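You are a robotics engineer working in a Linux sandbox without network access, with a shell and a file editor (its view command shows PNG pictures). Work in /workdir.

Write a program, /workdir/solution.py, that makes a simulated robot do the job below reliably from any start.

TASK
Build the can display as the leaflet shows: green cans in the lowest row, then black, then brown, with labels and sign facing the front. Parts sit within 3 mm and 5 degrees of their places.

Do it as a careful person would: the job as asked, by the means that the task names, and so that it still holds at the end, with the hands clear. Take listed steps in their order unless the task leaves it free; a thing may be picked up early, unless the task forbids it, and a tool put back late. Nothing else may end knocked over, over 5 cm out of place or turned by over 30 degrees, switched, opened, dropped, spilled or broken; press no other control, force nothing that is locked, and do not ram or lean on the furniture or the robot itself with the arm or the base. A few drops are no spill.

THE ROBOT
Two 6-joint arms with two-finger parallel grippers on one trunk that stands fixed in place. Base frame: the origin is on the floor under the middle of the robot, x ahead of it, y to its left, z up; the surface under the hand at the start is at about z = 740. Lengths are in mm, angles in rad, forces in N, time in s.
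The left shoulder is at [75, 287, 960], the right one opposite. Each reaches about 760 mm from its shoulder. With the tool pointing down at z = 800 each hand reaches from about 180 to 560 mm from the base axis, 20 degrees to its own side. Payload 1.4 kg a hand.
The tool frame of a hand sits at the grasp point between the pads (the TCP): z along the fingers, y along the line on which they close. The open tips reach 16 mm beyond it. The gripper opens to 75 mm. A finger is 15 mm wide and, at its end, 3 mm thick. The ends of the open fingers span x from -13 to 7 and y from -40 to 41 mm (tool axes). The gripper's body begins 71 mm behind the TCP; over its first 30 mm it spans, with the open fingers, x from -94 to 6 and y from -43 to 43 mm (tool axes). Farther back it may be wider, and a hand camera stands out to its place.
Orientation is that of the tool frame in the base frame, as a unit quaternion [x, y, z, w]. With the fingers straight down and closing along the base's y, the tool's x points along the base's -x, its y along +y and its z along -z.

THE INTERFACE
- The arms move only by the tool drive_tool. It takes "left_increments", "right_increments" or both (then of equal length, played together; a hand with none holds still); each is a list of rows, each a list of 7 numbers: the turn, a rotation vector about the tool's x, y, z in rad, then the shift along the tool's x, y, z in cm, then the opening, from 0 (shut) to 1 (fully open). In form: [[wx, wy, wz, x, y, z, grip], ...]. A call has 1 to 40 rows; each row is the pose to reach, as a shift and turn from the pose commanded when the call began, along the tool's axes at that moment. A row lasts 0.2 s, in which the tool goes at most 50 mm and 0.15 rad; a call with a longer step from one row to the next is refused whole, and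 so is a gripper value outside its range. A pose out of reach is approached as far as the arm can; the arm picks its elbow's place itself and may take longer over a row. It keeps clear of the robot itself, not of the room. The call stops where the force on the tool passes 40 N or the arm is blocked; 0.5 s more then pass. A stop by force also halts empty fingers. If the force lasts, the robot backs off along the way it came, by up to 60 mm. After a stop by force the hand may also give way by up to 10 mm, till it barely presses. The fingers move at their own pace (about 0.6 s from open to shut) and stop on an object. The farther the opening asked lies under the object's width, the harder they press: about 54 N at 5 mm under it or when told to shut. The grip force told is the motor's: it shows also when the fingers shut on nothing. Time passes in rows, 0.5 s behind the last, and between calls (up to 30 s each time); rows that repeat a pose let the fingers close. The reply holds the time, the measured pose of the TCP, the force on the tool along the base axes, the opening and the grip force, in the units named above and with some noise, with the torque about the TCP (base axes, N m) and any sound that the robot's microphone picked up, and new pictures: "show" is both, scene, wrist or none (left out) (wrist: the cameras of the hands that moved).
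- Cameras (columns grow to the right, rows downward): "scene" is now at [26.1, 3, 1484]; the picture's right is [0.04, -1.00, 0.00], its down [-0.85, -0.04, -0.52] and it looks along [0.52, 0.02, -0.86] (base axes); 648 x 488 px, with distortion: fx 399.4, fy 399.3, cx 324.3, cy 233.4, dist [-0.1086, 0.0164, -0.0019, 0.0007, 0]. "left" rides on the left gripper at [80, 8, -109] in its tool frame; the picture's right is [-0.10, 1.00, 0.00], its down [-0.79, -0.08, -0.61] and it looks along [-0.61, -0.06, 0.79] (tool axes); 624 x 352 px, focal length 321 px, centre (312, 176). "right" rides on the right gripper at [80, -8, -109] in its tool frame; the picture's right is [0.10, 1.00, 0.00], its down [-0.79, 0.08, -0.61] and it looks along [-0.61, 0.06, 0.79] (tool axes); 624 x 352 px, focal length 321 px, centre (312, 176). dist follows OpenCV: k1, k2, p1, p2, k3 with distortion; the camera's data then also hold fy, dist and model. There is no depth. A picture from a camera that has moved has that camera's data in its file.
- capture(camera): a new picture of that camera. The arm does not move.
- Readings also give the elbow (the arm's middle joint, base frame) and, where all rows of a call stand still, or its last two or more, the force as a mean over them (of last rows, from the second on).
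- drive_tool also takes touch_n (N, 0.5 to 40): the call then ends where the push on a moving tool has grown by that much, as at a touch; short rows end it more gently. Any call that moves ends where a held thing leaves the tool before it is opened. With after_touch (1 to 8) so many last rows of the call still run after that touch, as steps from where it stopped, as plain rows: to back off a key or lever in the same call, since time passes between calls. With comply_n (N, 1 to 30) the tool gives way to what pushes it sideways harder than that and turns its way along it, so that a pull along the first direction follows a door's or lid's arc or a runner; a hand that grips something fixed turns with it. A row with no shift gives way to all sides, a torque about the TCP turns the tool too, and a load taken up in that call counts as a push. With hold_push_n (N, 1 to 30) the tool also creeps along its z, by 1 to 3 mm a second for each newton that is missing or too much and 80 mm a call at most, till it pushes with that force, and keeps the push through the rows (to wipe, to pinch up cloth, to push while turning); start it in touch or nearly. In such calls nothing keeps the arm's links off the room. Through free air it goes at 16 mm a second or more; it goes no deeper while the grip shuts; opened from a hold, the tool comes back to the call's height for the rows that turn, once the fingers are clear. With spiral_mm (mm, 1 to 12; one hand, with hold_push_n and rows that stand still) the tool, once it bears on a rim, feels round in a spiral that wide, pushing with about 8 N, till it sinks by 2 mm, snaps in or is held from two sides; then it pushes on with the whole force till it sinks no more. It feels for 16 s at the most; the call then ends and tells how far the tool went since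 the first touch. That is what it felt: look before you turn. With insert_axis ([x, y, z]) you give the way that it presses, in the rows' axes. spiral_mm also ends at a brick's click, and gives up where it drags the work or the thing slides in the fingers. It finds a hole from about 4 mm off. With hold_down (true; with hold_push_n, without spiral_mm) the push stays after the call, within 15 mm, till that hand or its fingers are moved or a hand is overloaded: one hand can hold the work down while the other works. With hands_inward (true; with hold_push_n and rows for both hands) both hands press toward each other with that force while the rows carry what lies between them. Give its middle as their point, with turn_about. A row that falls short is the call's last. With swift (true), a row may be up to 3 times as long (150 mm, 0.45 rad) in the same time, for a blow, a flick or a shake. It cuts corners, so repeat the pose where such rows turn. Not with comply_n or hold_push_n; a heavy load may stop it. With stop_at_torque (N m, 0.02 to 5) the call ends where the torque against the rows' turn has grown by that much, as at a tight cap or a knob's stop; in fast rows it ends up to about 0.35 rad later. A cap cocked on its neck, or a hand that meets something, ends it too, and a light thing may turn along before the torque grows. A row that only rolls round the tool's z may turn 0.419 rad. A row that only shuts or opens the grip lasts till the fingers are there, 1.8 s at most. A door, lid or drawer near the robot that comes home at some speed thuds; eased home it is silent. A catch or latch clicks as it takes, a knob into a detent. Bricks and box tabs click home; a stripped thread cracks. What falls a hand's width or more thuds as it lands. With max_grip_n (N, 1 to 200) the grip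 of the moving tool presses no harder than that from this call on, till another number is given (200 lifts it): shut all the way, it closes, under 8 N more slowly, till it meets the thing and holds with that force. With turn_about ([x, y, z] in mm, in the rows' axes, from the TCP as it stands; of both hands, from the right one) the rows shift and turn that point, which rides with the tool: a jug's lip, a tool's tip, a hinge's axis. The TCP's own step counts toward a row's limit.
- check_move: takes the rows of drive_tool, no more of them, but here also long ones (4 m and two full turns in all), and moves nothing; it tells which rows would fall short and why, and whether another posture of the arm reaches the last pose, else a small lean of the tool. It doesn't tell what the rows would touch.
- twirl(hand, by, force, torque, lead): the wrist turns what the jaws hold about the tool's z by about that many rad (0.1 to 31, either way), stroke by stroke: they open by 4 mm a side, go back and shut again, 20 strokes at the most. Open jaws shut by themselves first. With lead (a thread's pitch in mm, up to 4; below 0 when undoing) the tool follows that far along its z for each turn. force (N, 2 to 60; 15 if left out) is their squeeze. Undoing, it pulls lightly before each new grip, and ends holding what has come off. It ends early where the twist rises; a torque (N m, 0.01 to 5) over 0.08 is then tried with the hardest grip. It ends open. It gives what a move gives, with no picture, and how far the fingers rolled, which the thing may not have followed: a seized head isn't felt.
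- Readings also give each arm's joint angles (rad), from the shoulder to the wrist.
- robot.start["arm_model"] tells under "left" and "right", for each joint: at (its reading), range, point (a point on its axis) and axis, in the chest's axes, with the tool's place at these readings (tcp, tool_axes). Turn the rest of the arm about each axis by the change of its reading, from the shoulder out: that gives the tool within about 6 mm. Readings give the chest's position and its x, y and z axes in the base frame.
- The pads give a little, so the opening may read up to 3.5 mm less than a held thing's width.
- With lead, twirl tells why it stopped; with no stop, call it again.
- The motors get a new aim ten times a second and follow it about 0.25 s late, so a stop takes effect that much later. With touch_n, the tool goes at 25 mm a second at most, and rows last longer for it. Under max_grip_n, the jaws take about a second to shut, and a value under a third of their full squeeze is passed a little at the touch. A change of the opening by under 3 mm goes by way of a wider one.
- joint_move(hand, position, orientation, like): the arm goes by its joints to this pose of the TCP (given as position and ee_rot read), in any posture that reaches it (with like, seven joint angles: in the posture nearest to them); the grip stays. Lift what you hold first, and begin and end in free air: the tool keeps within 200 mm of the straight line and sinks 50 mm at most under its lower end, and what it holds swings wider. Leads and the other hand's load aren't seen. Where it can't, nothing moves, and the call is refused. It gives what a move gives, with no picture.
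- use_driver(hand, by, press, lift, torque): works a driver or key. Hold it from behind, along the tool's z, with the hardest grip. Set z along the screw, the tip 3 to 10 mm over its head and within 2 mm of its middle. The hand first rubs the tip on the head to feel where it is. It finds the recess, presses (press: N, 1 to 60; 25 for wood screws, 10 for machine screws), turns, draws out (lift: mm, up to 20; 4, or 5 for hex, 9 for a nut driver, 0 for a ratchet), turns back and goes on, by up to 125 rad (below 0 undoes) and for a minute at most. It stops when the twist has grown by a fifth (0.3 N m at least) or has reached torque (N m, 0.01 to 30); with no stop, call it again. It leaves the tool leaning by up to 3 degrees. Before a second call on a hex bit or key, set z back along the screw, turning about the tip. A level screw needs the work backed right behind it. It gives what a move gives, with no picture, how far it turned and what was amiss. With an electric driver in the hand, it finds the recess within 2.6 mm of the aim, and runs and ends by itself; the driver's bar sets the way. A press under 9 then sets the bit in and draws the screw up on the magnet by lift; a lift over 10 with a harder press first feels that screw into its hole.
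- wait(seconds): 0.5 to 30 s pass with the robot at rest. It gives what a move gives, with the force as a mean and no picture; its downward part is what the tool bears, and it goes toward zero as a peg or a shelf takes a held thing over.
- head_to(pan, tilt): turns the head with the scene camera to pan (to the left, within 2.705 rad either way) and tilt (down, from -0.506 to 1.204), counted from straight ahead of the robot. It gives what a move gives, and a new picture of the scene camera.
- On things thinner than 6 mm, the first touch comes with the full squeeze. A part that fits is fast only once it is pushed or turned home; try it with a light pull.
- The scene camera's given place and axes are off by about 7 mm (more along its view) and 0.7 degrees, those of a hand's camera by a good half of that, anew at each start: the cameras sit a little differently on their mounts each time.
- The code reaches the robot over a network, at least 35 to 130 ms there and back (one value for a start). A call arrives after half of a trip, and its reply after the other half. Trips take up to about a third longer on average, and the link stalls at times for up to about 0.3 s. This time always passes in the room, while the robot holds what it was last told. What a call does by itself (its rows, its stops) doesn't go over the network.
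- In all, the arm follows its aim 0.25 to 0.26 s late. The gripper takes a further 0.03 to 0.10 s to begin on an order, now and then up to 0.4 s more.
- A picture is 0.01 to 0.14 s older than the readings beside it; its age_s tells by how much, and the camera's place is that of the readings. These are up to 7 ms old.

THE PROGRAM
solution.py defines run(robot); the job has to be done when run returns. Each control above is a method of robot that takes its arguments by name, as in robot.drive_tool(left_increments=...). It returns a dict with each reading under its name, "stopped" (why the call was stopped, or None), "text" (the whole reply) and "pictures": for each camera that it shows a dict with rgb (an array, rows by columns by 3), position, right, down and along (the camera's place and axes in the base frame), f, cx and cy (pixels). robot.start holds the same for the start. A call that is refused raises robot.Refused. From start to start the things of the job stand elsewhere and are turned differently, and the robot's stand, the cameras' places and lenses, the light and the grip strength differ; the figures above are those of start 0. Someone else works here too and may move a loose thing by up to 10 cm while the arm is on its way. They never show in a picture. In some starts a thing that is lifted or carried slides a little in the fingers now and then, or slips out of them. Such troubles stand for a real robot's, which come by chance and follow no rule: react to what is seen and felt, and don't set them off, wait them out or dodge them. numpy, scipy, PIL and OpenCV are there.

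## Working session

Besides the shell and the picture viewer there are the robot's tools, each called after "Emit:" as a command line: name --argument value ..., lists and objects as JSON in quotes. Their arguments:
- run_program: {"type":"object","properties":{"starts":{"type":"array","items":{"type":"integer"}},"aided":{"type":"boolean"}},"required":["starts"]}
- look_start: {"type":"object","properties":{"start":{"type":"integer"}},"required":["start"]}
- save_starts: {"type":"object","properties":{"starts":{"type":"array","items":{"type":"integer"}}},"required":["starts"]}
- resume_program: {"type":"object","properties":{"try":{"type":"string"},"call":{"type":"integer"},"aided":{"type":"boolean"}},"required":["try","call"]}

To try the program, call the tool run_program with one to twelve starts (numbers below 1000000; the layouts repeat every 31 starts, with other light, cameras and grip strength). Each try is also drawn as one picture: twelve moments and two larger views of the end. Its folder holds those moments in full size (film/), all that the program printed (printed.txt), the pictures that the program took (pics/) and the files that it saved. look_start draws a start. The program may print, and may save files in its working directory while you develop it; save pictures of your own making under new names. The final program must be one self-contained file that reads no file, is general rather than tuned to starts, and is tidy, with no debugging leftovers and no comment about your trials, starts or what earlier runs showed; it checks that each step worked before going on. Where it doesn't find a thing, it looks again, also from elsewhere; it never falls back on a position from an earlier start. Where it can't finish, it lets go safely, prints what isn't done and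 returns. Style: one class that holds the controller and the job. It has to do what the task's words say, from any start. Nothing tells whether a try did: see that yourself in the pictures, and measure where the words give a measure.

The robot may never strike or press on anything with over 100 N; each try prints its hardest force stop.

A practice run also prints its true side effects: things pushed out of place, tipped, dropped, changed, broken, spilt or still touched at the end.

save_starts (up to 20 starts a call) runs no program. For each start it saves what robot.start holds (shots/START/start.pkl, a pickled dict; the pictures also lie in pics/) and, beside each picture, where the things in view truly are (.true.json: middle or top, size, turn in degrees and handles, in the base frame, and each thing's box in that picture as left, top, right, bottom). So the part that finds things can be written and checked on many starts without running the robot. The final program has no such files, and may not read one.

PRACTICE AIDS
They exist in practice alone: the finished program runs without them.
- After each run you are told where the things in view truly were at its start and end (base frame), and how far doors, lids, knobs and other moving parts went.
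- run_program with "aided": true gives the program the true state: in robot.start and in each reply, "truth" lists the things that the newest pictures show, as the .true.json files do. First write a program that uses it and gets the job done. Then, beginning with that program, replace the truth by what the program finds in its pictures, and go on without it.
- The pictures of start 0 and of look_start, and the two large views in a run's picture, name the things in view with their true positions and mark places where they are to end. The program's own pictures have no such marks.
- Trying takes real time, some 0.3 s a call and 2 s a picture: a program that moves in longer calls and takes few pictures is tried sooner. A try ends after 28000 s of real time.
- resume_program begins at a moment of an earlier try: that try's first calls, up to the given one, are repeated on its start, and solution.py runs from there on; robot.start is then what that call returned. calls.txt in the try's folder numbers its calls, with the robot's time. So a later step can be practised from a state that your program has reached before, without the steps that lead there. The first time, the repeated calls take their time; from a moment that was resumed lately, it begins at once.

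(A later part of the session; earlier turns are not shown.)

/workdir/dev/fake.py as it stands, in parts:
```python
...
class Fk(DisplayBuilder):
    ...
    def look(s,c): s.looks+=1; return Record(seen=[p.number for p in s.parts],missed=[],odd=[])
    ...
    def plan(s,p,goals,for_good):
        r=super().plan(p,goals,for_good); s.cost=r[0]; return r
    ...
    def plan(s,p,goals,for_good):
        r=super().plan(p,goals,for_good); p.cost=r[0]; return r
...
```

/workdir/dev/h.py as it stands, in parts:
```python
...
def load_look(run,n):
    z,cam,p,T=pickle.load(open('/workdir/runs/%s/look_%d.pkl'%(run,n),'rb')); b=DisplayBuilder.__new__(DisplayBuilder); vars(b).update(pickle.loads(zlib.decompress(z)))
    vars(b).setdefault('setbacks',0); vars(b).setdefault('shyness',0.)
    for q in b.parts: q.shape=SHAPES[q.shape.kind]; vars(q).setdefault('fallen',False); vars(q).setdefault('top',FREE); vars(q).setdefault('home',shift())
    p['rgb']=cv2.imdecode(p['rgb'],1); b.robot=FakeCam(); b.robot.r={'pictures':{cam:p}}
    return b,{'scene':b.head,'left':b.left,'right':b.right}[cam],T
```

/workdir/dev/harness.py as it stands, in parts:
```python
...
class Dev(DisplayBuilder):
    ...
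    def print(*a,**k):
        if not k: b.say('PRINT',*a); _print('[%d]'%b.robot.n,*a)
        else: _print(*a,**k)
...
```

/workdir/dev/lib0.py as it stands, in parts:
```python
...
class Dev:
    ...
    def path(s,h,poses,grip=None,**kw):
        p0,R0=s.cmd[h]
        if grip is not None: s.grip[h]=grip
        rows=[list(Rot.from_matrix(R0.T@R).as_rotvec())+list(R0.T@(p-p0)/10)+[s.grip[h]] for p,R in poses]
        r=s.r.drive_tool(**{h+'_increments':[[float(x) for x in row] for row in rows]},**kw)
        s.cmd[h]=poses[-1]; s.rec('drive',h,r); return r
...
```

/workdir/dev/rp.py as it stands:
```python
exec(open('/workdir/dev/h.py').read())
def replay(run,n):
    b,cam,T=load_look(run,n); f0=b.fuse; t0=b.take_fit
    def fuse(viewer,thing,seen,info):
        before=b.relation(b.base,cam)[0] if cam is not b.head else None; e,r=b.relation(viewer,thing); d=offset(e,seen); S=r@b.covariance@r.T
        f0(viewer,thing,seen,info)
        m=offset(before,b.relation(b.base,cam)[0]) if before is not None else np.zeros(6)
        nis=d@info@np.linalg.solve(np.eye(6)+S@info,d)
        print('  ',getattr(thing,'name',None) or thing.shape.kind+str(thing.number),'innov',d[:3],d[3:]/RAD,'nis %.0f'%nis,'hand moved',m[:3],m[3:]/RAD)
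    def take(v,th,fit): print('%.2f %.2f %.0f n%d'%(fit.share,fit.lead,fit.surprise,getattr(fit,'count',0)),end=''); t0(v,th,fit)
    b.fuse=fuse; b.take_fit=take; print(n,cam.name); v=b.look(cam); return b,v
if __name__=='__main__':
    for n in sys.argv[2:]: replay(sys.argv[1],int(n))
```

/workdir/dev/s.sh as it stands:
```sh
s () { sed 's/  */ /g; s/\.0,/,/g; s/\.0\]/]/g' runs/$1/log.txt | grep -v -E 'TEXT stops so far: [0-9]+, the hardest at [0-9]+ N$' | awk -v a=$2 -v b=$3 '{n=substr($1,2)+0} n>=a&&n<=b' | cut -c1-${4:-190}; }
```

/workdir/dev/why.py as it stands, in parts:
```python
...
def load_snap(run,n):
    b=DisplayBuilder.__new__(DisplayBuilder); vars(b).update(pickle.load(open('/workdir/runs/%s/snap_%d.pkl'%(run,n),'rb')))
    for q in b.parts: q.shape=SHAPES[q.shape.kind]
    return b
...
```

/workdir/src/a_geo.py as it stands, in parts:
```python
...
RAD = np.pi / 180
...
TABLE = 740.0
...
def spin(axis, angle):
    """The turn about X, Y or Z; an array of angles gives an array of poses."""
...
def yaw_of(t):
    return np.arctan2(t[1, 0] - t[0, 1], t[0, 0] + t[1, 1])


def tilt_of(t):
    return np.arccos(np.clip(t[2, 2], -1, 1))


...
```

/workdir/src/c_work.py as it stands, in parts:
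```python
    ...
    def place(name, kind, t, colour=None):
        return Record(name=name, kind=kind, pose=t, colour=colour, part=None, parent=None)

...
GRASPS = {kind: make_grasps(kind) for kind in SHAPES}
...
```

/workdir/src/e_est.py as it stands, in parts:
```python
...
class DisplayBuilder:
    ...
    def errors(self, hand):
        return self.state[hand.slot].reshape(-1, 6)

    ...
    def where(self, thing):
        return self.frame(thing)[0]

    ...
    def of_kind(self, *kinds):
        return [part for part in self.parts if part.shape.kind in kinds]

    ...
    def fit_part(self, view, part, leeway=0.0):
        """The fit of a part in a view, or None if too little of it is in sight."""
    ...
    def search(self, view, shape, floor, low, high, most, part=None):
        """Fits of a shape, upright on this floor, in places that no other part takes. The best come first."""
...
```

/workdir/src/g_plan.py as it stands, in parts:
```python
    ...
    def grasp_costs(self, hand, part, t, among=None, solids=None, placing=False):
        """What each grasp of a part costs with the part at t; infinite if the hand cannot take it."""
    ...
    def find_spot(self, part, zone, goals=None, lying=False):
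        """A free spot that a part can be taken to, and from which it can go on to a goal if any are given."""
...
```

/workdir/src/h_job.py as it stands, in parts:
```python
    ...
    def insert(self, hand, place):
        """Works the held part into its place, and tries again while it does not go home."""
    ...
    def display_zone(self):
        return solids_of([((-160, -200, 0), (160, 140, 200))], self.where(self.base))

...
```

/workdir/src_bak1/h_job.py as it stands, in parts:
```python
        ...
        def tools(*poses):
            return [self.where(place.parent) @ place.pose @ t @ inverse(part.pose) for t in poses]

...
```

View /workdir/dev/a.png

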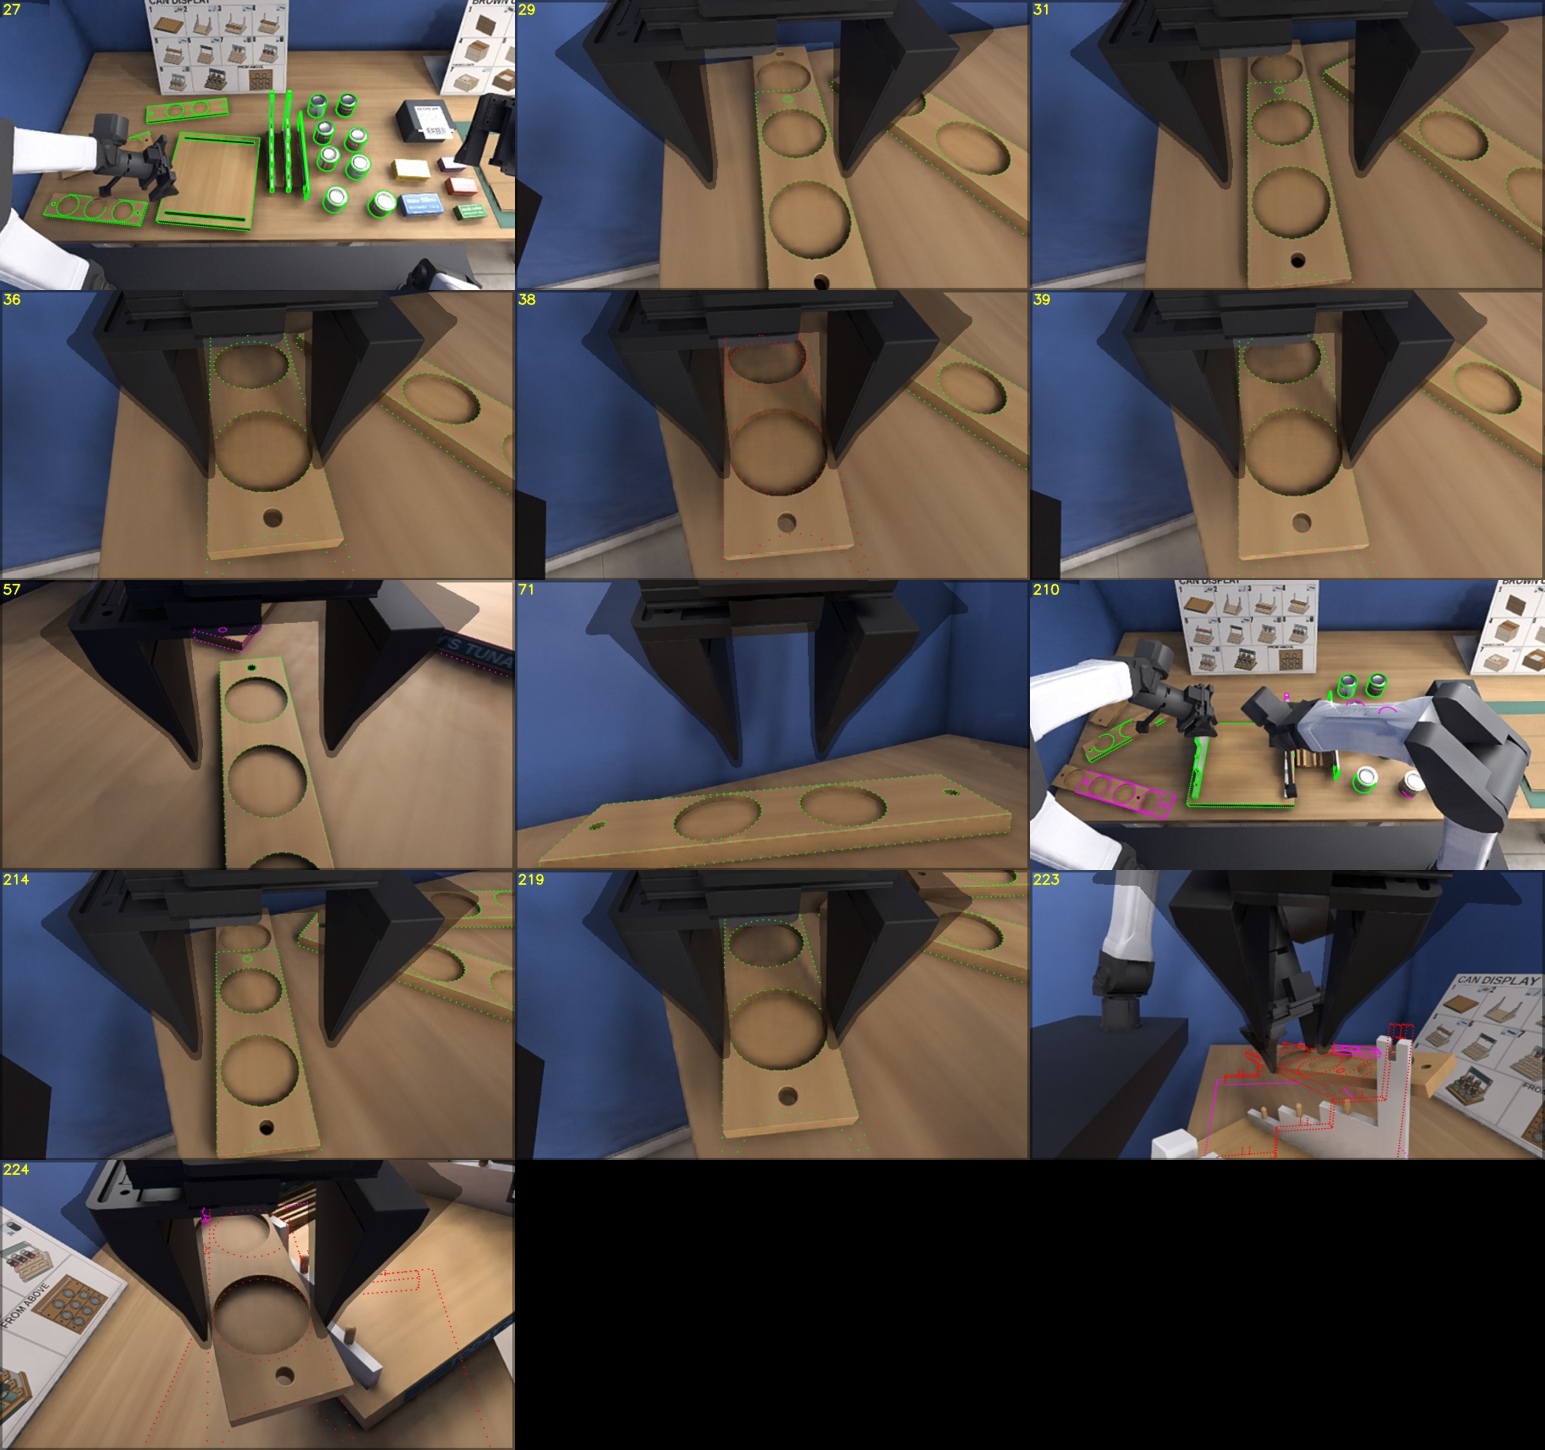

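```bash
cd /workdir; export OMP_NUM_THREADS=1 OPENBLAS_NUM_THREADS=1; cat > /tmp/t.py <<'E'
import sys,glob,re; sys.path.insert(0,'dev')
exec(open('dev/why.py').read().split('if __name__')[0])
for run,n,k in (('042_start127',29,1),('042_start127',31,1),('042_start127',210,1),('042_start127',214,1),('042_start127',45,2),('042_start127',59,3)):
    if not os.path.exists('runs/%s/look_%d.pkl'%(run,n)): print('no',n); continue
    b,c,T=load_look(run,n); v=b.look(c); p=b.parts[k]; f=b.fit_part(v,p); t0=time.time(); near=b.where(p)[:2,3]
    S=b.search(v,p.shape,TABLE,near-130,near+130,1,p)
    print(n,c.name,'share %.2f lead %.2f count %d/%d'%(f.share,f.lead,f.count,len(p.shape.edges)),near,[(x.place[:2,3].round(),round(x.share,2)) for x in S[:4]],'%.1fs'%(time.time()-t0))
b=load_snap('042_start132',242); p,=b.of_kind('short row'); t=b.where(p); G=GRASPS['short row']; goal=b.where(b.base)@b.places[4].pose
print(t[:3,3],yaw_of(t)/RAD,b.left.arm.root,b.errors(b.left)[0])
for EASY_BEND in (0.4,0.3,0.2,0.12):
    h=b.left; a=b.grasp_costs(h,p,t); f=b.grasp_costs(h,p,t,solids=[]); print(EASY_BEND,np.isfinite(a).sum(),a.min(),np.isfinite(f).sum(),b.plan(p,[goal,goal@spin(Z,np.pi)],True)[0],b.find_spot(p,b.display_zone(),[goal,goal@spin(Z,np.pi)])[0],[(int(G.tools[i][0,3]),int(round(yaw_of(G.tools[i])/RAD)),int(round(180-tilt_of(G.tools[i])/RAD))) for i in np.flatnonzero(np.isfinite(f))])
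E
python /tmp/t.py; python dev/rp.py 042_start105 159 160 2>&1 | cut -c1-200 | head -40
```

```text
29 left share 0.84 lead 1.00 count 157/388 [309.07 412.15] [(array([319., 487.]), np.float64(0.92)), (array([312., 410.]), np.float64(0.84))] 0.5s
31 left share 0.81 lead 1.00 count 175/388 [309.12 412.13] [(array([317., 487.]), np.float64(0.91)), (array([304., 415.]), np.float64(0.81))] 0.4s
210 scene share 0.44 lead 1.00 count 323/388 [274.33 420.33] [(array([294., 493.]), np.float64(0.73)), (array([274., 420.]), np.float64(0.44)), (array([309., 545.]), np.float64(0.5)), (array([289., 473.]), np.float64(0.44))] 0.3s
214 left share 0.80 lead 1.00 count 177/388 [274.36 420.58] [(array([294., 493.]), np.float64(0.9)), (array([274., 421.]), np.float64(0.8))] 0.6s
45 left share 0.98 lead 1.00 count 177/388 [455.29 434.47] [(array([455., 432.]), np.float64(0.98)), (array([450., 449.]), np.float64(0.98)), (array([425., 499.]), np.float64(0.78)), (array([485., 362.]), np.float64(0.61))] 0.4s
no 59
[705.02 266.42 739.9 ] 33.31909813793051 [ 60.1 299.9 919. ] [-11.99  -1.86   2.03   0.01  -0.02  -0.  ]
0.4 0 inf 0 inf inf []
0.3 1 5.41762080459701 1 inf 14.950699919398263 [(-45, 0, 40)]
0.2 1 4.3289842787966775 1 inf 14.433180005217807 [(-45, 0, 40)]
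0.12 1 5.1155927044824825 1 inf 13.675387591940632 [(-45, 0, 40)]
159 left
0.80 1.00 0 n351   base0 innov [ 0.03  0.24 -0.14] [0.02 0.03 0.08] nis 0 hand moved [ 0.01  0.02 -0.01] [ 0.01 -0.    0.01]
0.84 1.00 0 n218   side4 innov [-0.33  0.94 -0.33] [ 0.36  0.5  -0.22] nis 0 hand moved [-0.   -0.01  0.01] [-0. -0. -0.]
0.67 1.00 1 n154   sign6 innov [ 0.09  0.13 -0.32] [-0.    0.08  0.04] nis 0 hand moved [-0.    0.01 -0.  ] [ 0. -0. -0.]
0.75 1.00 0 n140   side5 innov [ 0.13  0.5  -0.08] [-0.22 -0.01 -0.05] nis 0 hand moved [-0.  0. -0.] [ 0. -0. -0.]
0.78 1.00 0 n49   can7 innov [ 0.08 -0.34  0.02] [ 0.29  0.19 -0.  ] nis 0 hand moved [ 0.   -0.01 -0.  ] [-0. -0. -0.]
0.68 1.00 1 n43   can8 innov [0.36 0.39 0.54] [0.09 0.23 0.08] nis 1 hand moved [-0.02  0.01 -0.01] [0. 0. 0.]
0.58 1.00 0 n29   can14 innov [ 0.01  0.33 -0.11] [0.01 0.05 0.  ] nis 0 hand moved [-0.   -0.    0.01] [ 0. -0.  0.]
160 right
0.63 1.00 3 n149   side4 innov [0.66 1.98 0.9 ] [ 0.07  0.06 -0.21] nis 3 hand moved [ 0.64 -0.95  0.11] [ 0.11  0.06 -0.12]
0.82 0.18 3 n91   base0 innov [-3.65 13.2  -2.84] [-0.03  0.35 -0.16] nis 4 hand moved [ 6.9  -3.55 -5.77] [-0.33  0.01 -0.5 ]
```

```bash
cd /workdir; . dev/s.sh; s 042_start100 36 62 200; s 042_start100 436 452 200; echo; s 042_start111 105 135 200; echo; s 042_start137 66 80 200;  s 042_start137 0 330 200 | grep -A100 'STEP left side' | grep -v -E 'lined|look' | head -40
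```

```text
[40 101s] lined 1 [ 1.1 -0. -1.3] [-0.8 -0.7 -0.2] [344, 6, 752] -89.0 0 z[740, 765]
[41 101s] lined 0 [ 1.5 -0.3 -1. ] [-0.8 -0.6 -0.1] [344, 6, 752] -89.0 0 z[740, 765]
[44 106s] shut 15.1 off [ 0.3 -0.7 -1. ] [ 0.1 -0. 0.1]
[44 106s] drag 2 [366. 0.] -89
[47 109s] TEXT stops so far: 1 | stopped in row 1 (left hand): the arm was blocked; the commanded pose is now the measured one
[48 110s] TEXT stops so far: 1
[49 111s] TEXT stops so far: 1
[50 112s] TEXT stops so far: 1
[51 115s] TEXT stops so far: 1
[51 115s] PRINT Setback: the left arm stopped: stopped in row 1 (left hand): the arm was blocked; the commanded pose is now the measured one
[53 120s] TEXT stops so far: 1
[54 124s] TEXT stops so far: 1
[55 124s] reach left base0 est [411. -1.1 740. ] yaw -83.4 tilt 0.0 TRUE [416, 6, 752] -83.0 0 z[740, 765] grasp 42 [-127.5 80. 29.2] tilt 30
[56 131s] TEXT stops so far: 1
[57 136s] TEXT stops so far: 1
[59 138s] TEXT stops so far: 1
[61 140s] TEXT stops so far: 1
[61 140s] lined 1 [ 1. 0. -1.3] [-1.1 -0.9 -0.1] [416, 6, 752] -83.0 0 z[740, 765]
[436 834s] TEXT stops so far: 1
[436 834s] let go can12 est [352.2 0.3 815.9] yaw -90.2 tilt 0.8 TRUE [355, 6, 844] -88.0 0 z[816, 872]
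[438 834s] miss can12 0.2 1.6 1.5 [ 0.2 -0.1 1.1] [1. 0.3 1.5] [355, 6, 844] -88.0 0 z[816, 872]
[438 834s] STEP black can 3 of the middle row
[439 834s] look scene 8 seen; sign6*0.20/1.00/0 can14*0.39/1.00/0
[439 834s] shunt can7 [ 222.5 -485.4] 143 tilt 0
[439 834s] reach right can7 est [ 206.1 -482.6 739.8] yaw 5.0 tilt 0.0 TRUE [214, -474, 768] 5.0 0 z[740, 796] grasp 368 [ 0. 0. 46.] tilt 20
[440 841s] TEXT stops so far: 1
[441 843s] TEXT stops so far: 1
[442 849s] TEXT stops so far: 1
[444 851s] TEXT right hand out of reach, approached as far as the arm can: row 3 (row 3: the arm would meet the robot's body; short by 12.0 mm and 0.035 rad) | stops so far: 1
[445 852s] TEXT stops so far: 1
[445 852s] PRINT Setback: the right arm fell short
[446 852s] shunt can7 [ 222.7 -482.2] -78 tilt 0
[446 852s] reach right can7 est [ 206.1 -482.4 739.9] yaw 4.0 tilt 0.0 TRUE [214, -474, 768] 5.0 0 z[740, 796] grasp 427 [ 0. 0. 46.] tilt 10
[447 861s] TEXT stops so far: 1
[449 864s] TEXT stops so far: 1
[450 866s] TEXT stops so far: 1
[451 868s] TEXT stops so far: 1
[451 868s] shut 51.8 off [0.4 1. 1.6] [-0.2 0.1 0.1]
[452 870s] TEXT stops so far: 1

[105 219s] lined 0 [-0.1 -0.4 -1.3] [0.3 0.1 0.5] [420, 141, 752] -178.0 0 z[740, 765]
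[108 225s] shut 14.8 off [-3. -0.4 -2.5] [ 0.4 -0. 0. ]
[108 225s] drag 29 [366. 78.] -90
[118 235s] look left 2 seen; base0*0.15/0.06/1
[119 236s] TEXT stopped in row 1 (left hand): the held thing left the tool; the commanded pose is now the measured one
[121 238s] PRINT Setback: the left arm stopped: stopped in row 1 (left hand): the held thing left the tool; the commanded pose is now the measured one
[122 238s] look scene 14 seen; base0*0.14/0.00/1
[124 243s] look scene 14 seen; base0*0.16/0.00/2
[124 243s] locate base0 [447.5 123.5 744.1]
[125 243s] look scene 14 seen; base0*0.16/0.00/3
[127 250s] located base0 est [409.7 138.5 740. ] yaw -133.1 tilt 0.0 TRUE [397, 143, 752] -133.0 0 z[740, 765] top 10000.00
[127 250s] locate base0 [409.7 138.5 740. ]
[131 260s] located base0 est [409.7 138.5 739.9] yaw -133.2 tilt 0.0 TRUE [397, 143, 752] -133.0 0 z[740, 765] top 10000.00
[131 260s] reach left base0 est [409.7 138.5 739.9] yaw -133.2 tilt 0.0 TRUE [397, 143, 752] -133.0 0 z[740, 765] grasp 42 [-127.5 80. 29.2] tilt 30

[66 145s] let go shor3 est [524.4 323.7 740.1] yaw 107.9 tilt 0.2 TRUE [526, 327, 746] -71.0 0 z[740, 752]
[67 145s] shunt long2 [662.5 320.4] 132 tilt 0
[67 145s] reach left long2 est [424.8 289. 739.9] yaw 97.0 tilt 0.0 TRUE [426, 291, 746] 98.0 0 z[740, 752] grasp 105 [37.5 0. 22.2] tilt 30
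[76 160s] shut 18.8 off [-1.5 0.2 -2.7] [ 0. -0.1 -0.1]
[78 163s] PRINT Setback: no clear way for the left arm
[179 324s] STEP left side
[181 324s] reach right side5 est [ 434.2 -188.6 747.9] yaw 1.1 tilt 0.2 TRUE [437, -190, 835] 2.0 0 z[748, 923] grasp 4 [33. 0. 70.] tilt 40
[187 339s] shut 8.4 off [-1.3 -0. -0.2] [-0.2 -0.1 -0. ]
[189 342s] insert left side
[191 351s] post [-58.7 294.5 127.7] cpu 0.1
[205 370s] miss side5 10.8 5.9 0.0 [-10.6 -1.1 2.8] [-0.1 1.7 -0. ] [352, 95, 842] 2.0 2 z[751, 932]
[205 370s] work False (7.7 -0.5 4.6|-0 -5 -0) (-10.6 -1.0 5.9|-0 2 -0) [352, 95, 842] 2.0 2 z[751, 932]
[223 398s] miss side5 10.2 4.4 0.0 [-10.1 -1. 2.2] [-0.5 1.2 0. ] [351, 96, 841] 2.0 1 z[751, 931]
[223 398s] work False (8.1 -1.1 4.2|-1 -5 -0) (-10.1 -1.0 4.4|-0 1 0) [351, 96, 841] 2.0 1 z[751, 931]
[236 418s] miss side5 10.2 3.7 0.0 [-10.2 -0.8 1.8] [-0.3 1.1 -0. ] [351, 95, 840] 2.0 1 z[751, 930]
[236 418s] work False (8.0 -1.0 4.5|-0 -5 -0) (-10.2 -0.8 3.7|-0 1 -0) [351, 95, 840] 2.0 1 z[751, 930]
[250 440s] miss side5 10.8 4.6 0.1 [-10.7 -1. 2.1] [-0.5 1.3 -0.1] [351, 96, 841] 2.0 1 z[751, 931]
[250 440s] work False (7.1 -1.0 3.5|-0 -5 -0) (-10.6 -0.8 4.5|-0 1 -0) [351, 96, 841] 2.0 1 z[751, 931]
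[254 456s] post [-54.5 294.5 133.1] cpu 0.1
[269 476s] miss side5 10.4 3.6 0.1 [-10.3 -1.5 1.5] [-0.6 1.1 -0.1] [351, 96, 841] 2.0 1 z[751, 930]
[269 476s] work False (6.1 -1.5 2.8|-0 -5 0) (-10.2 -1.4 3.6|-1 1 -0) [351, 96, 841] 2.0 1 z[751, 930]
[284 500s] miss side5 10.6 3.5 0.1 [-10.3 -1.8 1.4] [-0.6 1.1 -0.1] [351, 96, 841] 2.0 1 z[751, 930]
[284 500s] work False (5.7 -1.5 2.8|-1 -5 -0) (-10.3 -1.6 3.4|-1 1 -0) [351, 96, 841] 2.0 1 z[751, 930]
[307 535s] miss side5 11.0 3.8 0.1 [-10.8 -1.7 1.6] [-0.3 1.2 -0.1] [351, 95, 841] 2.0 1 z[751, 930]
[307 535s] work False (5.6 -1.7 2.7|-1 -5 0) (-10.7 -1.4 3.8|-0 1 -0) [351, 95, 841] 2.0 1 z[751, 930]
[307 535s] PRINT Setback: the left side did not go in
[309 539s] insert panel
[312 554s] post [-64.5 293.1 133.8] cpu 0.1
[325 572s] miss side5 1.6 -0.2 0.1 [-0.3 -1.3 -0.3] [-0.1 0. -0.1] [437, -193, 835] 2.0 1 z[748, 923]
[325 572s] work True (4.0 -2.8 3.2|-1 -4 1) (-0.3 -1.1 -0.3|-0 0 -0) [437, -193, 835] 2.0 1 z[748, 923]
[327 577s] let go side5 est [ 432.9 -190.7 747.6] yaw 1.0 tilt 0.1 TRUE [437, -192, 835] 2.0 0 z[748, 923]
[329 577s] reach right side5 est [ 433.4 -190.9 748.1] yaw 1.3 tilt 0.5 TRUE [437, -192, 835] 2.0 0 z[748, 923] grasp 4 [33. 0. 70.] tilt 40
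```

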